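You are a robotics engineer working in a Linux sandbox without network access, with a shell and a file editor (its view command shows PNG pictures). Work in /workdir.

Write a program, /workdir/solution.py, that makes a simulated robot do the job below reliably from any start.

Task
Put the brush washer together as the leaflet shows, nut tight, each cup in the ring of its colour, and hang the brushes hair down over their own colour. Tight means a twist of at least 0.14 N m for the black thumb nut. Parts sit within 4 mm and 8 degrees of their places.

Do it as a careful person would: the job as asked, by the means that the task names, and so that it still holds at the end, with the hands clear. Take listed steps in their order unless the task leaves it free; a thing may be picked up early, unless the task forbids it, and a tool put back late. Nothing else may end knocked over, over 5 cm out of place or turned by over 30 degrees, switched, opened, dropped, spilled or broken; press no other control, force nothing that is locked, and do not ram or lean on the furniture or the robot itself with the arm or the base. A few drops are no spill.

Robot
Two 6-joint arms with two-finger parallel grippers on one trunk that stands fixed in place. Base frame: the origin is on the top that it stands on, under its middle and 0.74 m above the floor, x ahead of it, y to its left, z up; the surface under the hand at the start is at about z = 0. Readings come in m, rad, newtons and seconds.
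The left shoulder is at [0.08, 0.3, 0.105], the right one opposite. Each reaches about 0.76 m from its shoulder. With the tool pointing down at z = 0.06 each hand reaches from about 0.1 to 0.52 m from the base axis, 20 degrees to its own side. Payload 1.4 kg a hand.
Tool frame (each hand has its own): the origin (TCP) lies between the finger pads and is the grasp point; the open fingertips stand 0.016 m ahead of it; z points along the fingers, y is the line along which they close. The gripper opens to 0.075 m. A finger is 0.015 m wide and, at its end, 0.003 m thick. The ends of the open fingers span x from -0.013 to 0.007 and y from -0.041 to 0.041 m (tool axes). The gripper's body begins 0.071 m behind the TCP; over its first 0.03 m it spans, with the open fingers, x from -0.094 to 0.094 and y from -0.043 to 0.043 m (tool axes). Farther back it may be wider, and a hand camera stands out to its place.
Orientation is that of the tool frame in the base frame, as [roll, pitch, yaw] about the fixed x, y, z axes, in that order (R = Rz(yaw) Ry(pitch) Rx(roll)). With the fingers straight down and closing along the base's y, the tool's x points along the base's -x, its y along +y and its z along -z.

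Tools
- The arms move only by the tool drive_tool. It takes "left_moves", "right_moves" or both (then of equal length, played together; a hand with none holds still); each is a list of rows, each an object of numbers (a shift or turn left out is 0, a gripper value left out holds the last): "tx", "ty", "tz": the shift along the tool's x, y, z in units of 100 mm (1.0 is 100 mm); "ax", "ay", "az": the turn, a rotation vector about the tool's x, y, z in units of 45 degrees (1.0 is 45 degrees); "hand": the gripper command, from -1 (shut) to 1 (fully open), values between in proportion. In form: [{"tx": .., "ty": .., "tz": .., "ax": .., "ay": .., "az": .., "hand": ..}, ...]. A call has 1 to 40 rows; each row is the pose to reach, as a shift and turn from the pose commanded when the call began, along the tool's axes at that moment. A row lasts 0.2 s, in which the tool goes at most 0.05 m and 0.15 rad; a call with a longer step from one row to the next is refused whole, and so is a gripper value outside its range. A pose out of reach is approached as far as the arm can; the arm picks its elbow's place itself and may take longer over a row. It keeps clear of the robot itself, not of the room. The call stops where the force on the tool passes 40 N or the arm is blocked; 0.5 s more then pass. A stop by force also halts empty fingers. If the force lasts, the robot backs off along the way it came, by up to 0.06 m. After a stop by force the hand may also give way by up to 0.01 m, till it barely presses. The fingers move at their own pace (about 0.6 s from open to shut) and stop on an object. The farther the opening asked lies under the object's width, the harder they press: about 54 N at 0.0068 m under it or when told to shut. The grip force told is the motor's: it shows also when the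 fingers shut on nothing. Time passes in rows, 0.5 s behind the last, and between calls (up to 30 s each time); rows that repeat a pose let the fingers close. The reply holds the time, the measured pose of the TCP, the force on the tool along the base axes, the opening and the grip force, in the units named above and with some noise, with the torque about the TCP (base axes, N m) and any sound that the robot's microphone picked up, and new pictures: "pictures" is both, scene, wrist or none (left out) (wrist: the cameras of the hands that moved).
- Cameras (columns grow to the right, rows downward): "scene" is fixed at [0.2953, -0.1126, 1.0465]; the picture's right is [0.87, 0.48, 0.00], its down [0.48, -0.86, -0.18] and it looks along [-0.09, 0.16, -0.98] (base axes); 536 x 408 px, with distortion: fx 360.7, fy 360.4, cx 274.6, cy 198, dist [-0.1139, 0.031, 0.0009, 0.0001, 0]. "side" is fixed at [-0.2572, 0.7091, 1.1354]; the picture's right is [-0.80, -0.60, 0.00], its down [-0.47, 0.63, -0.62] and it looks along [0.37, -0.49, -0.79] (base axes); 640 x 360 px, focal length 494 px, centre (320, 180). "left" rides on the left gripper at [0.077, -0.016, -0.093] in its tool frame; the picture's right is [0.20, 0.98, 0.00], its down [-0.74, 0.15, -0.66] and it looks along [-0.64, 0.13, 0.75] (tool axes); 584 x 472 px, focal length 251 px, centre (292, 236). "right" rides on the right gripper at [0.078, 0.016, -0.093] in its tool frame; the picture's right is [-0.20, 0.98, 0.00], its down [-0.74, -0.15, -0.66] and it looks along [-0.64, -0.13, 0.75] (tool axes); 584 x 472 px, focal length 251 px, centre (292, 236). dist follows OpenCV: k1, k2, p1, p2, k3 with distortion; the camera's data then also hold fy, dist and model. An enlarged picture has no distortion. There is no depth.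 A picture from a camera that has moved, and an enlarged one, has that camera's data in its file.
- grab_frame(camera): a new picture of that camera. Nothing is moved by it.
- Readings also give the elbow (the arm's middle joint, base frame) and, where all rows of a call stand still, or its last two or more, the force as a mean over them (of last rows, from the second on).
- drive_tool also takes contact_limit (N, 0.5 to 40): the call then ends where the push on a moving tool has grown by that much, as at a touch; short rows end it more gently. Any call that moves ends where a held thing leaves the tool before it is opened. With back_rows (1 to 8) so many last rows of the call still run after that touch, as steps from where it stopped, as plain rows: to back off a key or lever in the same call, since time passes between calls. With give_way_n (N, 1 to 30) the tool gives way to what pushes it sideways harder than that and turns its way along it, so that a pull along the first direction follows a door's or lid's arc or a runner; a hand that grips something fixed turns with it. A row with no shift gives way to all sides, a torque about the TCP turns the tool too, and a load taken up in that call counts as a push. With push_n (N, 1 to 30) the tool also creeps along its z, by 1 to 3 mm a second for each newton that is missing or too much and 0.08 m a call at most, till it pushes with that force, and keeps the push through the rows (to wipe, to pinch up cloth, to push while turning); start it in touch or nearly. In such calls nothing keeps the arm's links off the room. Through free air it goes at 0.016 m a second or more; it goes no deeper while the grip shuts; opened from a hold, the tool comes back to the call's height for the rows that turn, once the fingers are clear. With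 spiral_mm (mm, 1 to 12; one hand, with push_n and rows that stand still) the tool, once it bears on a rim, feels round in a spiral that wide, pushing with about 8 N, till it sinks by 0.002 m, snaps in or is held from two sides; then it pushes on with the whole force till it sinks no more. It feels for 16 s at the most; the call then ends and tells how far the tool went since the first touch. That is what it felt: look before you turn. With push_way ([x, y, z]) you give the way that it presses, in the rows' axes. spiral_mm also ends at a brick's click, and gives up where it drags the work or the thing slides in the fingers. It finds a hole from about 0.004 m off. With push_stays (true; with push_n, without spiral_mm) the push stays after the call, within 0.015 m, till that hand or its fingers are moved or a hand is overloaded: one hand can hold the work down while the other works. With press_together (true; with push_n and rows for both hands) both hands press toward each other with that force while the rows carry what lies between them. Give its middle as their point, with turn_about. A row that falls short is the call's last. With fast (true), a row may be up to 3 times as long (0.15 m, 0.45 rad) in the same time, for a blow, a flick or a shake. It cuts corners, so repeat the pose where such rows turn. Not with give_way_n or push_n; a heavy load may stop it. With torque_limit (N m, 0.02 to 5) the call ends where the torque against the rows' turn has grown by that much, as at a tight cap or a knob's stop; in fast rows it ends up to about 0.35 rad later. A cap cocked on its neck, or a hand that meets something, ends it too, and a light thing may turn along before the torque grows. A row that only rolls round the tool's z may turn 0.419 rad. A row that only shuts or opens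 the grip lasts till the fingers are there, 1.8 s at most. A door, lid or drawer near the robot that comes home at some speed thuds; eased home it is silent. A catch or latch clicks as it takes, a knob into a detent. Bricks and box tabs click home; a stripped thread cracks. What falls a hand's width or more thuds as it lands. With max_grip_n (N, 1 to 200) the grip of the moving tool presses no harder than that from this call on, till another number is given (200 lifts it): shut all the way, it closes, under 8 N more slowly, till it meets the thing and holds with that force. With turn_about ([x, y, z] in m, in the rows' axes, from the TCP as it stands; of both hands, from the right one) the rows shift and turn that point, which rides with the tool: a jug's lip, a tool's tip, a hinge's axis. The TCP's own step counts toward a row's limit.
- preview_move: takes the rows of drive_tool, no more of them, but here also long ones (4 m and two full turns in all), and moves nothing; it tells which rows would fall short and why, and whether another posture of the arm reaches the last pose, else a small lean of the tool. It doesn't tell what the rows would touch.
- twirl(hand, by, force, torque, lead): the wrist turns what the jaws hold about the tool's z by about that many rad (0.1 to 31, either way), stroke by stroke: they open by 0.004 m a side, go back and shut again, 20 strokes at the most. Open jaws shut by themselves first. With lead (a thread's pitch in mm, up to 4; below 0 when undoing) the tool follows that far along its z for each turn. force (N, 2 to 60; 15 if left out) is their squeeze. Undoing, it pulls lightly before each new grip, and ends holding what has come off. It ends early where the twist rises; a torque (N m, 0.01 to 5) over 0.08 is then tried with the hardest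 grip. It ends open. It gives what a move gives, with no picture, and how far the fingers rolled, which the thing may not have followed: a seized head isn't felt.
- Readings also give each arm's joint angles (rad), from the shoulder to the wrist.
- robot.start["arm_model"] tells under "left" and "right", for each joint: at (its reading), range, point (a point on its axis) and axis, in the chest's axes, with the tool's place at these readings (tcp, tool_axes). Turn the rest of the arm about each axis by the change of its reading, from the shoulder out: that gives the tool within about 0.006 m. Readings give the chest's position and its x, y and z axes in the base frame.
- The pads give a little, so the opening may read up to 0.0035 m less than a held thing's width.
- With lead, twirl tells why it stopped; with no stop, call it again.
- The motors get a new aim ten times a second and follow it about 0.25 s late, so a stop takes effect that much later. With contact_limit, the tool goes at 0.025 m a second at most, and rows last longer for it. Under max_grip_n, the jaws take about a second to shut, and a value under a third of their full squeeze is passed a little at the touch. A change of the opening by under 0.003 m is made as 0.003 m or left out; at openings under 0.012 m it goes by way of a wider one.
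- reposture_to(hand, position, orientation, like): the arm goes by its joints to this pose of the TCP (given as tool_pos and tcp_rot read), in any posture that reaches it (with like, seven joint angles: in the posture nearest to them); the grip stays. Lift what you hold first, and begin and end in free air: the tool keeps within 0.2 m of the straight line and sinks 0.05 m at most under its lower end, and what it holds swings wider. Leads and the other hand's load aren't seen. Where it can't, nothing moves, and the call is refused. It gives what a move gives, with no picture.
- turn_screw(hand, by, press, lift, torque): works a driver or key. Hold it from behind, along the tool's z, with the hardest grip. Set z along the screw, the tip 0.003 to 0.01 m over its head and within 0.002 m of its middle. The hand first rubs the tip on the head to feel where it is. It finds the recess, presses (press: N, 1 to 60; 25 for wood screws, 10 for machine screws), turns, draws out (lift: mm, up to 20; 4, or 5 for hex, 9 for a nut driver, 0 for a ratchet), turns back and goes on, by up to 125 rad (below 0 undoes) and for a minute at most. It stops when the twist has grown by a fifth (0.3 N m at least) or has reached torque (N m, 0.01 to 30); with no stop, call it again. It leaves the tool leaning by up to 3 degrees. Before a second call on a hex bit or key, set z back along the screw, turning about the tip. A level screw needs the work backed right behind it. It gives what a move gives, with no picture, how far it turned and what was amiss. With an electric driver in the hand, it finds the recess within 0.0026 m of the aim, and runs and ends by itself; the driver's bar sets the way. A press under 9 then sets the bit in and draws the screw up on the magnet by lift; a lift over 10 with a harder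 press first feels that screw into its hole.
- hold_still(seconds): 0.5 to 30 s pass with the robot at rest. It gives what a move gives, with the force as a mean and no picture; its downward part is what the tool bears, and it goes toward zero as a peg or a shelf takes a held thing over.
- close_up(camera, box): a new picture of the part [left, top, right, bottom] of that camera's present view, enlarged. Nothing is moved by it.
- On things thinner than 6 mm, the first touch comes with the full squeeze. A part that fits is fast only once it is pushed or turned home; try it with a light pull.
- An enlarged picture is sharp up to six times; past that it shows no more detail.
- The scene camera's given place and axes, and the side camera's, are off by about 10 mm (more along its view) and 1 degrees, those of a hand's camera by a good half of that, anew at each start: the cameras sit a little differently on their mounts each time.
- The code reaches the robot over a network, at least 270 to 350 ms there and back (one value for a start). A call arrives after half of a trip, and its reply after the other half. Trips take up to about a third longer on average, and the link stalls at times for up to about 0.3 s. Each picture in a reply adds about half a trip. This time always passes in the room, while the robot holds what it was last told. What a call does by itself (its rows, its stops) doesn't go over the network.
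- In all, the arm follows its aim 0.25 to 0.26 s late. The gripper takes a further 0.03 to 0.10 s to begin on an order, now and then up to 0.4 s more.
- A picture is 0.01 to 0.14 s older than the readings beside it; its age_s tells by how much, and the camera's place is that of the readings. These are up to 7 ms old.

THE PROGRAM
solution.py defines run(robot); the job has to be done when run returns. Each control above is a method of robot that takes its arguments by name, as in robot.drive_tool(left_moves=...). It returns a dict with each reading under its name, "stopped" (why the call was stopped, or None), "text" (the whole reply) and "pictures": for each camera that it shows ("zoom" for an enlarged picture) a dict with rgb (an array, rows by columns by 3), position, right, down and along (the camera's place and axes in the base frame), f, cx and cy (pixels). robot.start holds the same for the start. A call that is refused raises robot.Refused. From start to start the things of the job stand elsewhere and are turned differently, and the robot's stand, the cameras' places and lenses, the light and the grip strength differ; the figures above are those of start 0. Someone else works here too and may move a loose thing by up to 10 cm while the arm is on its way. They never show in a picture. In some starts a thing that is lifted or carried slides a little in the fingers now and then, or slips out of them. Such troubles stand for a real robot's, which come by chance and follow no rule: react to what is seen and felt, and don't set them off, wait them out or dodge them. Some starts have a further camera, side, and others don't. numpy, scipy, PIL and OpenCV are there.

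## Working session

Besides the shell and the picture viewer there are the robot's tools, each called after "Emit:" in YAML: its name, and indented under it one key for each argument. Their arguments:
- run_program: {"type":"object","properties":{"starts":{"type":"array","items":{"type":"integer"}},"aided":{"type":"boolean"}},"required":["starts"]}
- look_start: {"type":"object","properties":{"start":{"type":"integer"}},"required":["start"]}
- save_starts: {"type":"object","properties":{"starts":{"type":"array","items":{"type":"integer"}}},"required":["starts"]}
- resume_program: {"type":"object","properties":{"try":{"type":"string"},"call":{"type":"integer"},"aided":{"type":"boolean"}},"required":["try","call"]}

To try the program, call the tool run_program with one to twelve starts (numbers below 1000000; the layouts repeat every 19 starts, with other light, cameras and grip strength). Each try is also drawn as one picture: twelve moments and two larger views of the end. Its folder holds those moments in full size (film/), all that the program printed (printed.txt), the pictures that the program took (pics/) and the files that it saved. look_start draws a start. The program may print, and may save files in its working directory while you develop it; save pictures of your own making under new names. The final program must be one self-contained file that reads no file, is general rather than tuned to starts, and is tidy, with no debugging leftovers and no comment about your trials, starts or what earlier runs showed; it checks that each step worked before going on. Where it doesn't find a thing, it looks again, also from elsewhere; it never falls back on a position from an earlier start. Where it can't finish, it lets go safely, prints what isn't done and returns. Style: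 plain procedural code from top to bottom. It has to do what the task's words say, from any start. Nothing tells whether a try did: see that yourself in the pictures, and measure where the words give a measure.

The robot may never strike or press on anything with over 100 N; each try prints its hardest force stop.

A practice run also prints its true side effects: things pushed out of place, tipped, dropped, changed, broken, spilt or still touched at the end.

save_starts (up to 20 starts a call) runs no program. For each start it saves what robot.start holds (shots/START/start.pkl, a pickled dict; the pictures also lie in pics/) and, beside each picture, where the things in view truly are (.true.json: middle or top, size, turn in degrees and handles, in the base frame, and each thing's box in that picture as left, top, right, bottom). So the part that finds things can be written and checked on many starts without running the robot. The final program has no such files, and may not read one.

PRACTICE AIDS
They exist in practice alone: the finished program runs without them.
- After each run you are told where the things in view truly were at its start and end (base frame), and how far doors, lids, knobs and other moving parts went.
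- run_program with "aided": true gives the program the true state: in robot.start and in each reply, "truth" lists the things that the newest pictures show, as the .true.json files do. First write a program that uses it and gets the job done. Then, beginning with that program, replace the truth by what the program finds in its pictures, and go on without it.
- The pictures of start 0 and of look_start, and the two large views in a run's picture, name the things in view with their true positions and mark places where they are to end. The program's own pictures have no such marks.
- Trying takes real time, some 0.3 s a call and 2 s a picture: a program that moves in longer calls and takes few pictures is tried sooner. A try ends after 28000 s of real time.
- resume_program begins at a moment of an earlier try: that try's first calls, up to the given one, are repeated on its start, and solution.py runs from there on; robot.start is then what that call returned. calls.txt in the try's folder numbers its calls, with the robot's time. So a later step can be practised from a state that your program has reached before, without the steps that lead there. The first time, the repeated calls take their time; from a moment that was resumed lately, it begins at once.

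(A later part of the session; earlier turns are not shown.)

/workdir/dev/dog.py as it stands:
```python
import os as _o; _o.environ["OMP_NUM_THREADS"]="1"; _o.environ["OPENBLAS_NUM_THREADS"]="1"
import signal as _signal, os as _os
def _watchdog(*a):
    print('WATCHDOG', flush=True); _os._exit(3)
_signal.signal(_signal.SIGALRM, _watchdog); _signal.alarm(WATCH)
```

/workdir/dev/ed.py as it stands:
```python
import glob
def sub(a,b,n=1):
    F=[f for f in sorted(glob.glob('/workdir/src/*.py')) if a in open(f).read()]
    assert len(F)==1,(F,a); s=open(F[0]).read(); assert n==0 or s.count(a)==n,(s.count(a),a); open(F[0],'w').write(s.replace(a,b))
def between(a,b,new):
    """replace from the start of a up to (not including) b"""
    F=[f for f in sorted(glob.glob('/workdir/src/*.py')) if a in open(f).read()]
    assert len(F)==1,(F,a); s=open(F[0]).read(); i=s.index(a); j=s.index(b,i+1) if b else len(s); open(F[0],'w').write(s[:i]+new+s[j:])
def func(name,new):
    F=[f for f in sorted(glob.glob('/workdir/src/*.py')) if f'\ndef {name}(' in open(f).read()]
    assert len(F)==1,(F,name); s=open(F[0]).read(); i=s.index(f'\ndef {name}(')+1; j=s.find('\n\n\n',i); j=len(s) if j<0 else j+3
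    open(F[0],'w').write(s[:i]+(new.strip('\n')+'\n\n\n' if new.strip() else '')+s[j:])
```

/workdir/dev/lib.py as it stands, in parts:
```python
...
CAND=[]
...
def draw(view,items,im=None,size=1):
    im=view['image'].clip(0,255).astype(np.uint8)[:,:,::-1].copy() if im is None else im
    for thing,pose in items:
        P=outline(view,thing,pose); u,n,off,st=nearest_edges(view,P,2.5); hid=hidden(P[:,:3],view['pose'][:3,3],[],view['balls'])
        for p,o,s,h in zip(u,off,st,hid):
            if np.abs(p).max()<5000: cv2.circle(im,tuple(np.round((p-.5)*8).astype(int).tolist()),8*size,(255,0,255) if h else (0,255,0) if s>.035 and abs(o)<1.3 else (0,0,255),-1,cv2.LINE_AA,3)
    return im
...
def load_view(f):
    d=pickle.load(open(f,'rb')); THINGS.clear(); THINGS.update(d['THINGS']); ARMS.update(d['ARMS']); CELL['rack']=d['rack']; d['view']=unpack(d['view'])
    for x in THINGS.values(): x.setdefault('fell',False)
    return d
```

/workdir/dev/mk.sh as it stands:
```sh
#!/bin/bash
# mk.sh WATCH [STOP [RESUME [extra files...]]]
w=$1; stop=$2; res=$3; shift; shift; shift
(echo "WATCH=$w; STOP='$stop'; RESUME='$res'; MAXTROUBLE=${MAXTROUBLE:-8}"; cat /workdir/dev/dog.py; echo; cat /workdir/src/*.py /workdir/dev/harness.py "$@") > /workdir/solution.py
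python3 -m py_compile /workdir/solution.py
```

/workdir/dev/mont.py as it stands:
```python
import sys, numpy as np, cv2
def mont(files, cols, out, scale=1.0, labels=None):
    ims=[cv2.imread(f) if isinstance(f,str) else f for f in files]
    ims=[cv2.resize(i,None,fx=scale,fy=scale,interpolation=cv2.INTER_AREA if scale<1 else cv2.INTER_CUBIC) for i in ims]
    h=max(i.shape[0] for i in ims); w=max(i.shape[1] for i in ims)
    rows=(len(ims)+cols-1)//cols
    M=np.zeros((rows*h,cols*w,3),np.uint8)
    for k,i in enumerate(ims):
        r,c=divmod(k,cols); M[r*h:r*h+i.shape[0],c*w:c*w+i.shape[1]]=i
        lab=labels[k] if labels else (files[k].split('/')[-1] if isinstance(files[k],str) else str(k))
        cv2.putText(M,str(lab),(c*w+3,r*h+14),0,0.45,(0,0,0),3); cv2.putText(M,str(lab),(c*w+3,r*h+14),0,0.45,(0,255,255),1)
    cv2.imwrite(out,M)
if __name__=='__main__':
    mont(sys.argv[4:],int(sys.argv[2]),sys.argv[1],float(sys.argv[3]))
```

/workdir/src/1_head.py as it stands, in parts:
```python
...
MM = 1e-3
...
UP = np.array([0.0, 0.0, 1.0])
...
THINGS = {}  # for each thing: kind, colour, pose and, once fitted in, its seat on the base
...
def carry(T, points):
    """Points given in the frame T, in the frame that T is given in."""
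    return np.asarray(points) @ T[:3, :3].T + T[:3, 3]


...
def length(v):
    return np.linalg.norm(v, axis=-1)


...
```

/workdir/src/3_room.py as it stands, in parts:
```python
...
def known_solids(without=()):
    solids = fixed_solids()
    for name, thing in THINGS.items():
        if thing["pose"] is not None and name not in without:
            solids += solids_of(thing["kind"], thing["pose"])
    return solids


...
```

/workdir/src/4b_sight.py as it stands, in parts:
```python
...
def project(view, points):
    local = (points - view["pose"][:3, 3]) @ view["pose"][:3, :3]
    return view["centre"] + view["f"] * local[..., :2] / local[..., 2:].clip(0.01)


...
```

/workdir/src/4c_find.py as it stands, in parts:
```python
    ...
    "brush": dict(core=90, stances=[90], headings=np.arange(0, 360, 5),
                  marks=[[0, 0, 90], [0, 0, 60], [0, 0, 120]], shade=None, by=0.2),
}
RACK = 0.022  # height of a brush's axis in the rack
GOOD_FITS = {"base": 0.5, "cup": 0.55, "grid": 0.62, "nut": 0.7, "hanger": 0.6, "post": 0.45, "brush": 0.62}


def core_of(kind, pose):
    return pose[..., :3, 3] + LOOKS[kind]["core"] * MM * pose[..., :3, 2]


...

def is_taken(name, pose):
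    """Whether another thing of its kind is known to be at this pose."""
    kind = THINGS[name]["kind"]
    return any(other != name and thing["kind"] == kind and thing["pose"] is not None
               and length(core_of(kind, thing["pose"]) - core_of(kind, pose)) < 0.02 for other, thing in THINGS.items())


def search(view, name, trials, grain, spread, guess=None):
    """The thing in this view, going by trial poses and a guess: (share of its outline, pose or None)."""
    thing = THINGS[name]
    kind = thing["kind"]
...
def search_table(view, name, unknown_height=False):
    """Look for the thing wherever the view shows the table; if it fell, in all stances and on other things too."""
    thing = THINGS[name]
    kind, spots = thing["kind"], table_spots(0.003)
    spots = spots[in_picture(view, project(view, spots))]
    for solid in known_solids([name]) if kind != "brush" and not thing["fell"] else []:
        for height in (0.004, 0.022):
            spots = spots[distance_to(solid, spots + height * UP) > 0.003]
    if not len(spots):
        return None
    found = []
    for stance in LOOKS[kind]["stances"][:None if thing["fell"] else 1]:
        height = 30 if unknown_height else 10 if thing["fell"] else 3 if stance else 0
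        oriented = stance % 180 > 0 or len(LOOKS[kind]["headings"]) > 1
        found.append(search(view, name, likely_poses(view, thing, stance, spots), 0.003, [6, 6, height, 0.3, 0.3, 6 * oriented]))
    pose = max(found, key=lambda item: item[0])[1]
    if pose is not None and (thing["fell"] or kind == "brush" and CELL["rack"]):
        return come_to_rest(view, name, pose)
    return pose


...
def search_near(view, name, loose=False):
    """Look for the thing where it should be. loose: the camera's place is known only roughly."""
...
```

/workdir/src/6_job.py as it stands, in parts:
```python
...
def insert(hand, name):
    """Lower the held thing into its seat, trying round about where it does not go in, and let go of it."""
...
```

```bash
cd /workdir/dev; export OMP_NUM_THREADS=1; cat > v9.py <<'E'
from lib import *
import lib; lib.dev_note=lambda *a,**k: None
for f in sys.argv[1:]:
    d=load_view(f); name=d['name']; th=THINGS[name]; CAND.clear()
    if th['pose'] is None: print(f,name,'no pose'); continue
    t=time.time(); p=search_near(d['view'],name)
    print(f[8:],name,[float(round(c[2],2)) for c in CAND],None if p is None else ((p-th['pose'])[:3,3]/MM).round(1),'%.1fs'%(time.time()-t))
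E
timeout 300 python3 v9.py ../runs/022_start*/s*_trouble.pkl; ls ../runs/*/s*_survey.pkl | wc -l; timeout 280 python3 v5.py ../runs/022_start*/s*_survey.pkl ../runs/021_start*/s*_survey.pkl
```

```text
022_start0/s0098_trouble.pkl yellow cup [0.0, 0.0, 0.0, 0.0] None 0.1s
../runs/022_start0/s0181_trouble.pkl grid for the blue cup no pose
022_start0/s0278_trouble.pkl post [0.81, 0.62, 0.82, 0.82] None 0.2s
../runs/022_start2/s0096_trouble.pkl yellow cup no pose
../runs/022_start2/s0098_trouble.pkl yellow cup no pose
022_start3/s0072_trouble.pkl red cup [0.91] [-0.3 -1.8  5.9] 0.0s
022_start3/s0077_trouble.pkl red cup [0.72, 0.71, 0.34] [-1.2 -2.7  8.1] 0.1s
022_start3/s0082_trouble.pkl red cup [0.91] [-0.7 -1.6  6.4] 0.0s
022_start3/s0086_trouble.pkl red cup [0.72, 0.72, 0.3] [-1.3 -3.9  7.4] 0.1s
022_start3/s0091_trouble.pkl red cup [0.7, 0.69, 0.3] [-1.9 -3.2  7.5] 0.2s
022_start3/s0096_trouble.pkl red cup [0.17, 0.65, 0.46] [-0.1 -4.3  7.6] 0.1s
022_start3/s0100_trouble.pkl red cup [0.93] [-1.  -0.4  6.6] 0.0s
../runs/022_start3/s0134_trouble.pkl yellow cup no pose
022_start3/s0176_trouble.pkl grid for the red cup [0.33, 0.69, 0.47] [ 2.1 -2.4  8. ] 0.1s
../runs/022_start5/s0080_trouble.pkl red cup no pose
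19
../runs/022_start0/s0013_survey.pkl ['post 3 [0.6, 0.44, 0.46, 0.45]']
../runs/022_start2/s0013_survey.pkl ['post 2 [0.7, 0.5, 0.69, 0.41]']
../runs/022_start3/s0013_survey.pkl ['post 1 [0.89]']
../runs/022_start5/s0013_survey.pkl ['post 2 [0.9]']
../runs/021_start13/s0013_survey.pkl ['post 1 [0.92]']
../runs/021_start2/s0013_survey.pkl ['post 2 [0.7, 0.49, 0.69, 0.43]']
../runs/021_start4/s0013_survey.pkl ['post 1 [0.87]']
../runs/021_start5/s0013_survey.pkl ['post 2 [0.9]']
../runs/021_start7/s0013_survey.pkl ['blue brush 2 223 [0.64, 0.63, 0.64, 0.39, 0.38]', 'post 1 [0.85]']
../runs/021_start8/s0013_survey.pkl ['post 3 [0.93]']
```

```bash
cd /workdir/dev; export OMP_NUM_THREADS=1; cat > /tmp/a.py <<'E'
import sys; sys.path.insert(0,'/workdir/dev')
sys.argv=['x','../runs/021_start7/s0013_survey.pkl']
exec(open('v5.py').read())
im=draw(v,[(t,t['pose']) for n,t in THINGS.items() if t['pose'] is not None and t['kind'] in ('brush',)])
u=project(v,np.array([t['pose'][:3,3] for n,t in THINGS.items() if t['kind']=='brush']))
print(u,[ (n,t['c']) for n,t in THINGS.items() if t['kind']=='brush'])
lo=(u.min(0)-250).clip(0).astype(int); hi=(u.max(0)+250).astype(int)
cv2.imwrite('/tmp/a.png',im[lo[1]:hi[1],lo[0]:hi[0]])
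E
timeout 200 python3 /tmp/a.py
```

```text
../runs/021_start7/s0013_survey.pkl ['blue brush 2 223 [0.64, 0.63, 0.64, 0.39, 0.38]', 'post 1 [0.85]']
[[547.48 591.89]
 [582.39 798.17]
 [606.75 579.81]
 [488.37 604.37]
 [577.08 585.73]
 [517.91 597.99]] [('blue brush 1', [0.96]), ('blue brush 2', [0.64, 0.63, 0.64, 0.39, 0.38]), ('red brush 1', [0.98]), ('red brush 2', [0.49, 0.55, 0.58, 0.53, 0.58, 0.33, 0.55, 0.41, 0.81]), ('yellow brush 1', [0.95]), ('yellow brush 2', [0.77, 0.57, 0.59, 0.18, 0.54, 0.62, 0.67, 0.61, 0.6])]
```

View /tmp/a.png

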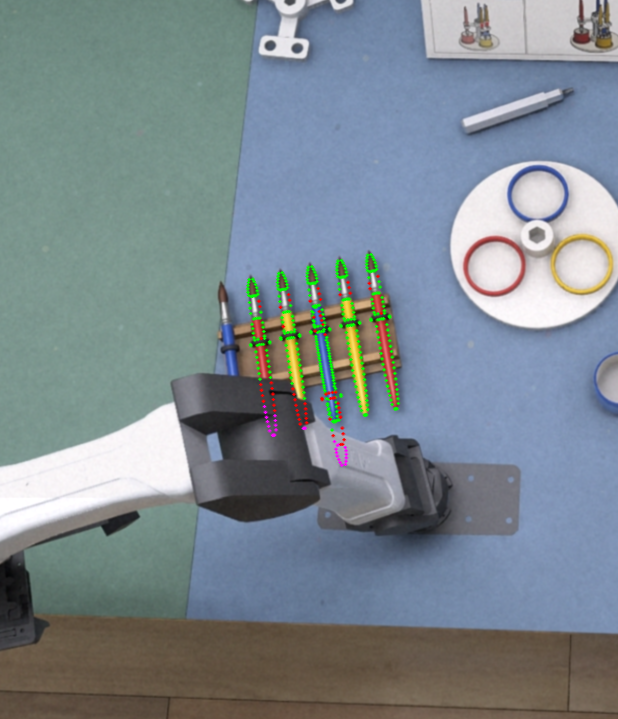

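```bash
cd /workdir/dev; export OMP_NUM_THREADS=1; cat > /tmp/e.py <<'E'
import sys; sys.path.insert(0,'/workdir/dev')
from ed import *
func('is_taken','''
def is_taken(name, pose):
    """Whether another thing of its kind is known to be at this pose, or along a part of it."""
    kind = THINGS[name]["kind"]
    others = [thing["pose"] for other, thing in THINGS.items()
              if other != name and thing["kind"] == kind and thing["pose"] is not None]
    return any(length(core_of(kind, other) - core_of(kind, pose)) < 0.02
               or kind == "brush" and (length(carry(pose, SPINE)[:, None] - carry(other, SPINE)).min(1) < 0.007).sum() > 4
               for other in others)
''')
sub('''RACK = 0.022  # height of a brush's axis in the rack
''','''RACK = 0.022  # height of a brush's axis in the rack
SPINE = np.outer(np.arange(0, 171, 5) * MM, UP)  # points on a brush's axis
''')
sub('''marks=[[0, 0, 90], [0, 0, 60], [0, 0, 120]], shade=None, by=0.2),''','''marks=[[0, 0, 60], [0, 0, 88], [0, 0, 52], [0, 0, 100]], shade=None, by=0.2),''')
E
python3 /tmp/e.py;  timeout 500 python3 v5.py ../runs/*/s*_survey.pkl
```

```text
../runs/011_start0/s0013_survey.pkl ['post 3 [0.61, 0.44, 0.52, 0.45]']
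../runs/011_start1/s0013_survey.pkl ['post 1 [0.87]']
../runs/014_start0/s0013_survey.pkl ['post 3 [0.6, 0.42, 0.5, 0.45]']
../runs/014_start1/s0013_survey.pkl ['post 1 [0.87]']
../runs/014_start3/s0013_survey.pkl ['post 1 [0.89]']
../runs/015_start0/s0013_survey.pkl ['post 3 [0.6, 0.44, 0.5, 0.44]']
../runs/015_start1/s0013_survey.pkl ['post 1 [0.87]']
../runs/015_start3/s0013_survey.pkl ['post 1 [0.89]']
../runs/015_start6/s0013_survey.pkl ['post 0 [0.9]']
../runs/021_start13/s0013_survey.pkl ['post 1 [0.92]']
../runs/021_start2/s0013_survey.pkl ['post 2 [0.7, 0.49, 0.69, 0.43]']
../runs/021_start4/s0013_survey.pkl ['post 1 [0.87]']
../runs/021_start5/s0013_survey.pkl ['post 2 [0.9]']
../runs/021_start7/s0013_survey.pkl ['blue brush 2 MISSING[0.35]', 'red brush 2 MISSING[0.45, 0.41, 0.38, 0.34, 0.39, 0.41, 0.33, 0.33, 0.29]', 'post 1 [0.85]']
../runs/021_start8/s0013_survey.pkl ['post 3 [0.93]']
../runs/022_start0/s0013_survey.pkl ['post 3 [0.6, 0.44, 0.46, 0.45]']
../runs/022_start2/s0013_survey.pkl ['post 2 [0.7, 0.5, 0.69, 0.41]']
../runs/022_start3/s0013_survey.pkl ['post 1 [0.89]']
../runs/022_start5/s0013_survey.pkl ['post 2 [0.9]']
```

```bash
cd /workdir/dev; export OMP_NUM_THREADS=1; cat > /tmp/e.py <<'E'
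import sys; sys.path.insert(0,'/workdir/dev')
from ed import *
sub('''marks=[[0, 0, 60], [0, 0, 88], [0, 0, 52], [0, 0, 100]], shade=None, by=0.2),''','''marks=[[0, 0, 60], [0, 0, 86], [0, 0, 53], [0, 0, 67]], shade=None, by=0.2),''')
E
python3 /tmp/e.py;  time timeout 500 python3 v5.py ../runs/02*/s*_survey.pkl; cd ..; MAXTROUBLE=8 dev/mk.sh 3000 "" ""
```

```text
../runs/021_start13/s0013_survey.pkl ['post 1 [0.92]']
../runs/021_start2/s0013_survey.pkl ['post 2 [0.7, 0.49, 0.69, 0.43]']
../runs/021_start4/s0013_survey.pkl ['post 1 [0.87]']
../runs/021_start5/s0013_survey.pkl ['post 2 [0.9]']
../runs/021_start7/s0013_survey.pkl ['blue brush 2 MISSING[0.35, 0.24]', 'red brush 2 MISSING[0.54, 0.45, 0.41, 0.43, 0.34, 0.39, 0.41, 0.33, 0.33]', 'post 1 [0.85]']
../runs/021_start8/s0013_survey.pkl ['post 3 [0.93]']
../runs/022_start0/s0013_survey.pkl ['post 3 [0.6, 0.44, 0.46, 0.45]']
../runs/022_start2/s0013_survey.pkl ['post 2 [0.7, 0.5, 0.69, 0.41]']
../runs/022_start3/s0013_survey.pkl ['post 1 [0.89]']
../runs/022_start5/s0013_survey.pkl ['post 2 [0.9]']
real	1m53.331s
user	1m51.500s
sys	0m1.776s
```

```bash
cd /workdir/dev; export OMP_NUM_THREADS=1; cat > /tmp/e.py <<'E'
import sys; sys.path.insert(0,'/workdir/dev')
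from ed import *
sub('''    for solid in known_solids([name]) if kind != "brush" and not thing["fell"] else []:
        for height in (0.004, 0.022):''','''    for solid in [] if thing["fell"] else known_solids([name]):
        for height in [RACK + 0.004] if kind == "brush" else [0.004, 0.022]:''')
E
python3 /tmp/e.py;  time timeout 500 python3 v5.py ../runs/021_start{7,8,13}/s*_survey.pkl; cd ..; MAXTROUBLE=8 dev/mk.sh 3000 "" ""
```

```text
../runs/021_start7/s0013_survey.pkl ['blue brush 2 MISSING[0.35, 0.24]', 'red brush 2 MISSING[0.54, 0.45, 0.41, 0.43, 0.34, 0.39, 0.41, 0.33, 0.33]', 'post 1 [0.85]']
../runs/021_start8/s0013_survey.pkl ['post 3 [0.93]']
../runs/021_start13/s0013_survey.pkl ['post 1 [0.92]']
real	0m34.560s
user	0m33.976s
sys	0m0.571s
```

Emit:
run_program:
  starts: [0,3]
  aided: true

```text
start 0: the program ran to its end; ended at 1126 s after 476 calls; force stops 0; side effects: bw blue1 is still touched; picture: runs/023_start0/film.png
truly, at the start (base frame, m): brush washer base middle [0.306, 0.1, 0.018], turned -93.0 degrees; blue rinsing cup middle [0.41, -0.17, 0.023], turned 78.0 degrees; rinsing grid middle [0.192, -0.039, 0.027], turned -84.0 degrees; blue ringed brush middle [0.305, 0.317, 0.022], turned -83.0 degrees; blue ringed brush middle [0.293, 0.409, 0.022], turned -83.0 degrees; red rinsing cup middle [0.474, -0.075, 0.023], turned -148.0 degrees; rinsing grid middle [0.289, -0.131, 0.027], turned 5.0 degrees; red ringed brush middle [0.312, 0.255, 0.022], turned -83.0 degrees; red ringed brush middle [0.297, 0.378, 0.022], turned -83.0 degrees; yellow rinsing cup middle [0.153, -0.136, 0.023], turned 59.0 degrees; rinsing grid middle [0.487, -0.177, 0.027], turned 164.0 degrees; yellow ringed brush middle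 [0.308, 0.286, 0.022], turned -83.0 degrees; yellow ringed brush middle [0.301, 0.348, 0.022], turned -83.0 degrees; hexagonal post middle [0.447, 0.224, 0.008], turned 84.0 degrees; three-armed hanger middle [0.501, 0.397, 0.01], turned -130.0 degrees; black thumb nut middle [0.144, 0.182, 0.008], turned -5.0 degrees
truly, at the end (base frame, m): brush washer base middle [0.306, 0.1, 0.018], turned -94.0 degrees; blue rinsing cup middle [0.357, 0.096, 0.035], turned 148.0 degrees; rinsing grid middle [0.283, 0.145, 0.043], turned -148.0 degrees; blue ringed brush middle [0.305, 0.317, 0.022], turned -83.0 degrees; blue ringed brush middle [0.424, 0.108, 0.179], turned -120.0 degrees; red rinsing cup middle [0.283, 0.146, 0.035], turned -78.0 degrees; rinsing grid middle [0.357, 0.095, 0.043], turned 1.0 degrees; red ringed brush middle [0.312, 0.255, 0.022], turned -83.0 degrees; red ringed brush middle [0.297, 0.378, 0.022], turned -83.0 degrees; yellow rinsing cup middle [0.277, 0.056, 0.035], turned 69.0 degrees; rinsing grid middle [0.276, 0.057, 0.043], turned -140.0 degrees; yellow ringed brush middle [0.308, 0.286, 0.022], turned -83.0 degrees; yellow ringed brush middle [0.301, 0.348, 0.022], turned -83.0 degrees; hexagonal post middle [0.306, 0.1, 0.075], turned -93.0 degrees; three-armed hanger middle [0.304, 0.096, 0.116], turned 153.0 degrees; black thumb nut middle [0.306, 0.1, 0.134], turned -84.0 degrees
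Trying to fit in the red cup: the red cup does not come to rest over its seat.
Trying to fit in the first blue brush: the base is not where it was.
Trying to fit in the first blue brush: the base is not where it was.
Trying to fit in the first blue brush: there is no place to look from.
Trying to fit in the first blue brush: there is no place to look from.
Trying to fit in the first blue brush: there is no free way to the pose.
Trying to fit in the first blue brush: there is no place to look from.
Trying to fit in the first blue brush: there is no place to look from.
Trying to fit in the first blue brush: there is no place to look from.
END too many troubles

start 3: the program ran to its end; ended at 1345 s after 576 calls; force stops 0; side effects: bw blue1 is still touched; picture: runs/023_start3/film.png
truly, at the start (base frame, m): brush washer base middle [0.325, 0.2, 0.018], turned -90.0 degrees; blue rinsing cup middle [0.335, 0.007, 0.023], turned -45.0 degrees; rinsing grid middle [0.196, -0.101, 0.027], turned 55.0 degrees; blue ringed brush middle [0.292, 0.417, 0.022], turned -104.0 degrees; blue ringed brush middle [0.314, 0.507, 0.022], turned -104.0 degrees; red rinsing cup middle [0.082, 0.076, 0.023], turned -160.0 degrees; rinsing grid middle [0.34, -0.088, 0.027], turned -90.0 degrees; red ringed brush middle [0.277, 0.357, 0.022], turned -104.0 degrees; red ringed brush middle [0.307, 0.477, 0.022], turned -104.0 degrees; yellow rinsing cup middle [0.171, 0.151, 0.023], turned -113.0 degrees; rinsing grid middle [0.429, 0.031, 0.027], turned 51.0 degrees; yellow ringed brush middle [0.285, 0.387, 0.022], turned -104.0 degrees; yellow ringed brush middle [0.3, 0.447, 0.022], turned -104.0 degrees; hexagonal post middle [0.453, 0.267, 0.008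], turned 87.0 degrees; three-armed hanger middle [0.535, 0.46, 0.01], turned 9.0 degrees; black thumb nut middle [0.447, -0.098, 0.008], turned -37.0 degrees
truly, at the end (base frame, m): brush washer base middle [0.311, 0.144, 0.018], turned -89.0 degrees; blue rinsing cup middle [0.363, 0.145, 0.035], turned -178.0 degrees; rinsing grid middle [0.284, 0.099, 0.043], turned -170.0 degrees; blue ringed brush middle [0.362, 0.127, 0.128], turned 24.0 degrees; blue ringed brush middle [0.361, 0.159, 0.217], turned 9.0 degrees; red rinsing cup middle [0.284, 0.189, 0.035], turned 143.0 degrees; rinsing grid middle [0.284, 0.188, 0.043], turned -90.0 degrees; red ringed brush middle [0.277, 0.357, 0.022], turned -104.0 degrees; red ringed brush middle [0.307, 0.478, 0.022], turned -104.0 degrees; yellow rinsing cup middle [0.285, 0.099, 0.035], turned -53.0 degrees; rinsing grid middle [0.362, 0.143, 0.043], turned -54.0 degrees; yellow ringed brush middle [0.285, 0.387, 0.022], turned -104.0 degrees; yellow ringed brush middle [0.299, 0.447, 0.022], turned -104.0 degrees; hexagonal post middle [0.311, 0.144, 0.075], turned -92.0 degrees; three-armed hanger middle [0.316, 0.144, 0.116], turned -92.0 degrees; black thumb nut middle [0.311, 0.144, 0.134], turned -31.0 degrees
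left arm: the views of the base do not agree
Trying to fit in the hanger: the hanger does not go into its seat.
Trying to fit in the hanger: the hanger does not go into its seat.
Trying to fit in the hanger: the hanger does not go into its seat.
Trying to fit in the first blue brush: the base is not where it was.
Trying to fit in the first blue brush: the base is not where it was.
Trying to fit in the first blue brush: the base is not where it was.
Trying to fit in the second blue brush: the base is not where it was.
Trying to fit in the second blue brush: the base is not where it was.
END too many troubles
```

```bash
cd /workdir/runs; grep -v "route\|solve\|watcher \|MARK holding" 023_start0/log.txt | cut -c1-170 | tail -120
```

```text
[191 389s cpu35] seen base 0.81 moved [-0.1  0.8  0.1] [0.1 0.2 0.1] err[-2.5 -3.6 -0.5] tilt0
[192 389s cpu36] watched 0.86 [ 1.2  1.7 -0.3  0.7  0.3  0.4]
[192 389s cpu36] held grid for the red cup 2 0.69 [-0.  -0.   0.1  0.1  0.2 -0. ] rel[0.8 1.2 0.9] tilt2 mytilt 0.28
[192 389s cpu36] over grid for the red cup [-1.5 -1.   0.9  0.3 -0.1  0.3]
[195 395s cpu36] lowered grid for the red cup [-0.5  0.5  1. ] [ 1.2 -0.2  6.4]
[199 399s cpu36] watched 0.86 [ 0.3  1.1 -0.4  0.5  0.4  0.2]
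[199 399s cpu36] checked grid for the red cup 2 0.71 [ 0.1 -1.3  0.6  0.8] rel[0.5 0.9 0.5] tilt0
[199 399s cpu36] MARK fit in the grid for the yellow cup
[203 416s cpu37] seen grid for the yellow cup 0.85 moved [ 0.2 -1.6 -5.2] [ 0.1 -0.2 -0. ] err[-5.4 -9.1 -5.2] tilt0
[206 423s cpu37] gripped grid for the yellow cup right 10.70 [ 1.4 -0.8  0.1 -0.3  0.3 -0.2] tilt/lean [-24.1  -0.2]
[208 425s cpu37] held grid for the yellow cup 1 0.97 [ 0.1 -0.5  0.7 -0.3  0.5  0. ] rel[-2.9 -5.4 -3.5] tilt0 mytilt 1.05
[211 436s cpu37] seen base 0.75 moved [-1.2  0.7 -0.2] [0.4 0.3 0.2] err[-2.7 -2.6 -0.7] tilt0
[212 436s cpu37] watched 0.82 [ 0.6 -1.6 -0.7 -0.   0.  -0.4]
[212 436s cpu38] held grid for the yellow cup 2 0.66 [-1.4 -0.1  1.3  0.3  0.1 -0. ] rel[0.2 0.7 0.4] tilt1 mytilt 0.89
[212 436s cpu38] over grid for the yellow cup [  0.2   3.4 -15.2   0.9  -0.2   0. ]
[214 440s cpu38] seen base 0.77 moved [-0.1 -0.1  0.9] [ 0.3 -0.2  0.1] err[-2.8 -2.8  0.2] tilt0
[215 440s cpu38] watched 0.81 [ 0.5 -1.4 -1.6 -0.2  0.2 -0.5]
[215 440s cpu39] held grid for the yellow cup 2 0.58 [-0.4  0.1  0.1  0.  -0.2  0. ] rel[ 0.7 -0.1  0.1] tilt1 mytilt 0.43
[215 440s cpu39] over grid for the yellow cup [-0.7  1.   1.7  0.1  0.4 -0.1]
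[218 446s cpu39] lowered grid for the yellow cup [-0.6 -1.4 -0.3] [ 0.  -2.1  3.3]
[222 450s cpu39] watched 0.87 [-0.6 -0.7 -1.3 -0.2  0.1 -0.1]
[222 450s cpu39] checked grid for the yellow cup 2 0.65 [-0.1  0.2  0.1  1.1] rel[ 0.2  0.5 -0.1] tilt0
[222 450s cpu39] MARK fit in the post
[226 471s cpu40] seen post 0.75 moved [-1.5  4.3  0.1] [-0.1  0.2 -0.1] err[-2.9 -2.2  0.5] tilt90
[229 477s cpu40] gripped post left 17.40 [ 0.1  0.2 -0.5 -0.1  0.3  0.3] tilt/lean [20.1 -0.1]
[231 480s cpu40] held post 1 0.93 [ 0.6 -0.1  0.5 -0.2  1.2  0.1] rel[-1.4  2.3  1.9] tilt90 mytilt 90.99
[234 497s cpu42] seen base 0.54 moved [-1.4 -0.1  0.9] [-0.3 -0.5  0.5] err[-2.5 -3.2  0.1] tilt0
[235 497s cpu43] watched 0.66 [-0.3 -0.4  1.4  0.   0.6 -0.3]
[235 497s cpu43] held post 2 0.80 [ 1.7  0.1  0.9  0.4 -1.   0.1] rel[0.2 0.9 0.2] tilt0 mytilt 0.43
[235 497s cpu43] over post [  4.7  -2.3 -12.1  -0.3  -0.3   0.2]
[243 507s cpu43] seen base 0.58 moved [ 0.5  0.4 -0.3] [-0.2 -0.4 -0.9] err[-2.1 -2.7 -0.2] tilt0
[244 507s cpu43] watched 0.63 [-0.7 -1.   1.6  0.2  1.   0.5]
[244 507s cpu44] held post 2 0.83 [-0.5 -0.1 -0.6  0.1 -0.2 -0.4] rel[-0.2  0.5  0.6] tilt0 mytilt 0.51
[244 507s cpu44] over post [ 1.3 -0.5  1.4 -0.1 -0.5 -0.4]
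[246 512s cpu44] lowered post [ 0.1  0.1 -0.1] [-1.3  1.4  3.4]
[250 515s cpu44] watched 0.67 [-0.4 -2.1  2.1  0.5  0.8 -0.4]
[250 515s cpu44] checked post 2 0.87 [0.  0.  0.4 0.8] rel[-0.2  0.8  0.4] tilt0
[250 515s cpu44] MARK fit in the hanger
[254 532s cpu45] seen hanger 0.97 moved [-1.8  8.  -1. ] [0.3 0.2 0.4] err[-0.9  1.  -1. ] tilt0
[257 539s cpu45] gripped hanger left 34.20 [ 1.1  0.2  1.1  0.2  0.2 -0.4] tilt/lean [-16.3   0.2]
[259 541s cpu45] held hanger 1 0.95 [-0.9 -0.1 -0.2  0.1 -0.2  0. ] rel[ 1.4 -0.7  0. ] tilt1 mytilt 1.03
[262 552s cpu46] seen base 0.85 moved [ 1.4 -2.5  0.2] [ 0.2  0.1 -0.7] err[-1.1 -4.2 -0.3] tilt0
[263 552s cpu46] watched 0.76 [-0.2  3.5 -1.4  0.1  0.6  0.3]
[263 552s cpu46] held hanger 2 0.89 [ 0.1 -0.1 -0.   0.3  0.   0.2] rel[-0.5  2.1  0.4] tilt0 mytilt 0.08
[263 552s cpu47] checked post 2 0.81 [0.2 0.4 0.1 0.3] rel[-0.   0.8  0.1] tilt0
[263 552s cpu47] over hanger [ -0.2   3.9 -13.3  -0.    0.1  -0.4]
[267 558s cpu47] seen base 0.86 moved [ 0.4  1.  -0.1] [0.1 0.  0.1] err[-0.7 -3.3 -0.4] tilt0
[268 558s cpu47] watched 0.79 [-0.4  2.3 -1.1 -0.   0.5  0.2]
[268 558s cpu47] held hanger 2 0.90 [ 0.3 -0.  -0.2 -0.1  0.1 -0. ] rel[0.4 1.  0.3] tilt1 mytilt 0.58
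[268 558s cpu47] checked post 2 0.78 [-0.1 -0.1 -0.2  0. ] rel[ 0.   0.7 -0. ] tilt0
[268 558s cpu47] over hanger [-1.1  0.1  0.7  0.5 -0.2  0.1]
[271 564s cpu47] lowered hanger [-0.3  1.   0.1] [ 0.6 -1.4  3.4]
[275 568s cpu47] watched 0.83 [-0.5  2.6 -0.8  0.1  0.4  0.3]
[275 568s cpu47] checked hanger 2 0.89 [0.  0.8 0.  0.1] rel[0.1 0.6 0. ] tilt0
[275 568s cpu47] MARK fit in the nut
[279 578s cpu48] seen nut 0.98 moved [-0.3 -0.9  1.2] [-0.  0.  0.] err[-2.6 -2.6  1.2] tilt0
[282 584s cpu48] gripped nut left 26.80 [ 0.4  1.4  1.7 -0.5  0.2 -0. ] tilt/lean [-16.  -0.]
[284 586s cpu48] held nut 1 0.96 [-0.  -0.1 -0.8  0.   0.9 -0. ] rel[-1.2  0.7  0.7] tilt1 mytilt 1.22
[287 601s cpu49] seen base 0.83 moved [-0.4 -0.5 -0.6] [ 0.  -0.   0.5] err[-0.9 -4.1 -1.4] tilt0
[288 601s cpu49] watched 0.67 [-0.9  0.4  2.8 -0.1  0.2 -0.6]
[288 601s cpu50] held nut 2 0.75 [ 0.8 -0.  -0.4  0.2  1.7 -0. ] rel[0.2 2.6 0.1] tilt1 mytilt 1.31
[288 601s cpu50] checked hanger 2 0.71 [ 0.3  1.1  0.2 -0.9] rel[0.3 1.  0.2] tilt0
[288 601s cpu50] over nut [  0.6  -2.1 -13.9   1.1  -0.7  -0.3]
[290 605s cpu50] seen base 0.79 moved [0.2 0.2 0.6] [-0.1  0.1 -0.2] err[-0.7 -3.9 -0.8] tilt0
[291 605s cpu51] watched 0.71 [-1.1  0.1  2.4  0.  -0.1 -0.4]
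[291 605s cpu51] held nut 2 0.75 [ 1.2  0.3 -0.9 -0.2 -1.8 -0. ] rel[ 0.4  0.9 -0.3] tilt1 mytilt 1.78
[291 605s cpu51] checked hanger 2 0.77 [-0.2 -0.4  0.   0.2] rel[0.2 0.7 0.2] tilt0
[291 605s cpu51] over nut [-1.3 -1.8  2.6 -1.6  0.8 -0.1]
[293 608s cpu52] seen base 0.82 moved [-1.5 -1.1 -0.5] [ 0.   0.  -0.3] err[-2.2 -5.1 -1.3] tilt0
[294 608s cpu52] watched 0.68 [ 0.4  1.2  2.8  0.   0.  -0.1]
[294 608s cpu52] held nut 2 0.81 [-0.   0.   0.  -0.1 -0.1 -0. ] rel[ 1.   1.2 -0.4] tilt1 mytilt 0.04
[294 608s cpu52] checked hanger 2 0.76 [ 0.  -0.1  0.   0.2] rel[0.3 0.6 0.2] tilt0
[294 608s cpu52] over nut [ 0.9  1.4 -1.4 -0.  -0.  -0.1]
[295 612s cpu52] blocked nut -3.00 [ 0.7 -0.7  5.2] [ 0.7 -0.2  5.9]
[297 615s cpu52] lowered nut [-0.3  1.6 -0.2] [ 1.4 -1.9  2.6]
[301 618s cpu53] watched 0.68 [-1.1  1.1  2.8  0.1  0.4 -0.4]
[301 618s cpu53] checked nut 2 0.76 [ 0.3  0.5 -0.1  0.2] rel[0.3 1.9 0.2] tilt0
[301 618s cpu53] MARK tighten the nut
[305 640s cpu53] seen base 0.91 moved [-1.7  2.3  1.2] [-0.1  0.3 -0.4] err[-2.6 -2.7  0.1] tilt0
[308 651s cpu54] stroke 25 26 None [-0.8 -0.2  0.8] [-0.2 -0.2 -0.1] [-0.1 -2.4 -1. ]
[312 664s cpu54] stroke 25 26 None [-0.2 -0.5  0.7] [ 1.5 -1.7  0.8] [-0.7 -3.3 -2.1]
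[316 678s cpu54] stroke 25 26 None [-0.4 -0.6  0.6] [-1.3  1.1  0.6] [-0.7 -1.7 -2.5]
[320 691s cpu54] stroke 25 26 None [-0.5 -0.4  0.7] [1.1 0.2 0.4] [-0.8 -3.4 -2. ]
[324 705s cpu54] stroke 25 26 None [-0.5 -0.2  0.2] [ 1.1 -0.1  0.9] [-0.7 -3.6 -1.9]
[328 718s cpu54] stroke 25 26 None [-0.3 -0.2  0.6] [ 2.  -1.5  0.8] [-0.5 -3.1 -1.7]
[332 731s cpu54] stroke 25 26 None [-0.7 -0.9  0.4] [-0.4 -0.6  0.2] [-0.9 -2.8 -2.5]
[336 745s cpu54] stroke 25 26 None [-0.7  0.2  0.2] [ 1.3 -1.   1.3] [-0.8 -3.4 -1.9]
[340 758s cpu54] stroke 25 26 None [-0.8  0.   0.3] [ 2.1 -2.2  1.6] [-0.4 -3.6 -2.3]
[344 772s cpu54] stroke 25 26 None [-0.9 -0.3  0.5] [ 1.5  0.  -1.1] [-0.9 -3.4 -2.7]
[348 785s cpu54] stroke 25 26 None [-0.4 -0.7  0.4] [0.5 0.1 0.6] [-0.5 -3.3 -1.3]
[352 798s cpu54] stroke 25 26 None [-0.4 -0.4  0.4] [ 1.7 -0.3 -1.3] [-0.  -3.  -2.2]
[356 810s cpu54]   stop left stopped in row 19 (left hand): the torque grew by the amount asked; the commanded pose is now the measured one F [-1.3  0.6 -0.4] lag [ -85.7
[356 810s cpu54] stroke 16 26 stopped in row 19 (left hand): the torque grew by the amount asked; the commanded pose is now the measured one [ 0.2  0.2 -0.1] [-1.3  0.6 -
[361 819s cpu54]   stop left stopped in row 4 (left hand): the torque grew by the amount asked; the commanded pose is now the measured one F [ 0.4 -0.1  2.4] lag [-281.7 
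[361 819s cpu54] stroke 1 26 stopped in row 4 (left hand): the torque grew by the amount asked; the commanded pose is now the measured one [0.1 0.4 0.1] [ 0.4 -0.1  2.4] 
[366 826s cpu54]   stop left stopped in row 3 (left hand): the torque grew by the amount asked; the commanded pose is now the measured one F [ 0.6 -1.   1.7] lag [-283.2 
[366 826s cpu54] stroke 1 26 stopped in row 3 (left hand): the torque grew by the amount asked; the commanded pose is now the measured one [ 0.4 -0.2  0.2] [ 0.6 -1.   1.
[369 830s cpu54] turned 38.92
[371 832s cpu54] checked nut 1 0.98 [-0.7 -0.8 -0.7  0.9] rel[ 0.3  0.6 -0.4] tilt0
[371 832s cpu54] MARK fit in the first blue brush
[373 836s cpu54] seen first blue brush 0.87 moved [-1.2  3.7 -0.7] [ 0.2 -0.6  0. ] err[-0.5  0.4 -1.3] tilt90
[376 842s cpu54] gripped first blue brush left 9.90 [ 1.2 -1.1  0.9  0.4  0.3  0.1] tilt/lean [-29.8   0. ]
[378 845s cpu55] held first blue brush 1 0.77 [-1.1 -0.1  0.6  0.4 -2.2  0. ] rel[1.8 1.2 0.2] tilt90 mytilt 92.19
[381 860s cpu56] TROUBLE first blue brush the base is not where it was
[381 860s cpu56] MARK fit in the first blue brush
[387 892s cpu60] TROUBLE first blue brush the base is not where it was
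[387 892s cpu60] MARK fit in the first blue brush
[404 940s cpu75] TROUBLE first blue brush there is no place to look from
[404 940s cpu75] MARK fit in the first blue brush
[420 980s cpu88] TROUBLE first blue brush there is no place to look from
[420 980s cpu88] MARK fit in the first blue brush
[431 991s cpu109] TROUBLE first blue brush there is no free way to the pose
[431 991s cpu109] MARK fit in the first blue brush
[446 1044s cpu119] TROUBLE first blue brush there is no place to look from
[446 1044s cpu119] MARK fit in the first blue brush
[461 1082s cpu130] TROUBLE first blue brush there is no place to look from
[461 1082s cpu130] MARK fit in the first blue brush
[476 1125s cpu143] TROUBLE first blue brush there is no place to look from
[476 1125s cpu143] END too many troubles
[476 1125s cpu143] finished
```

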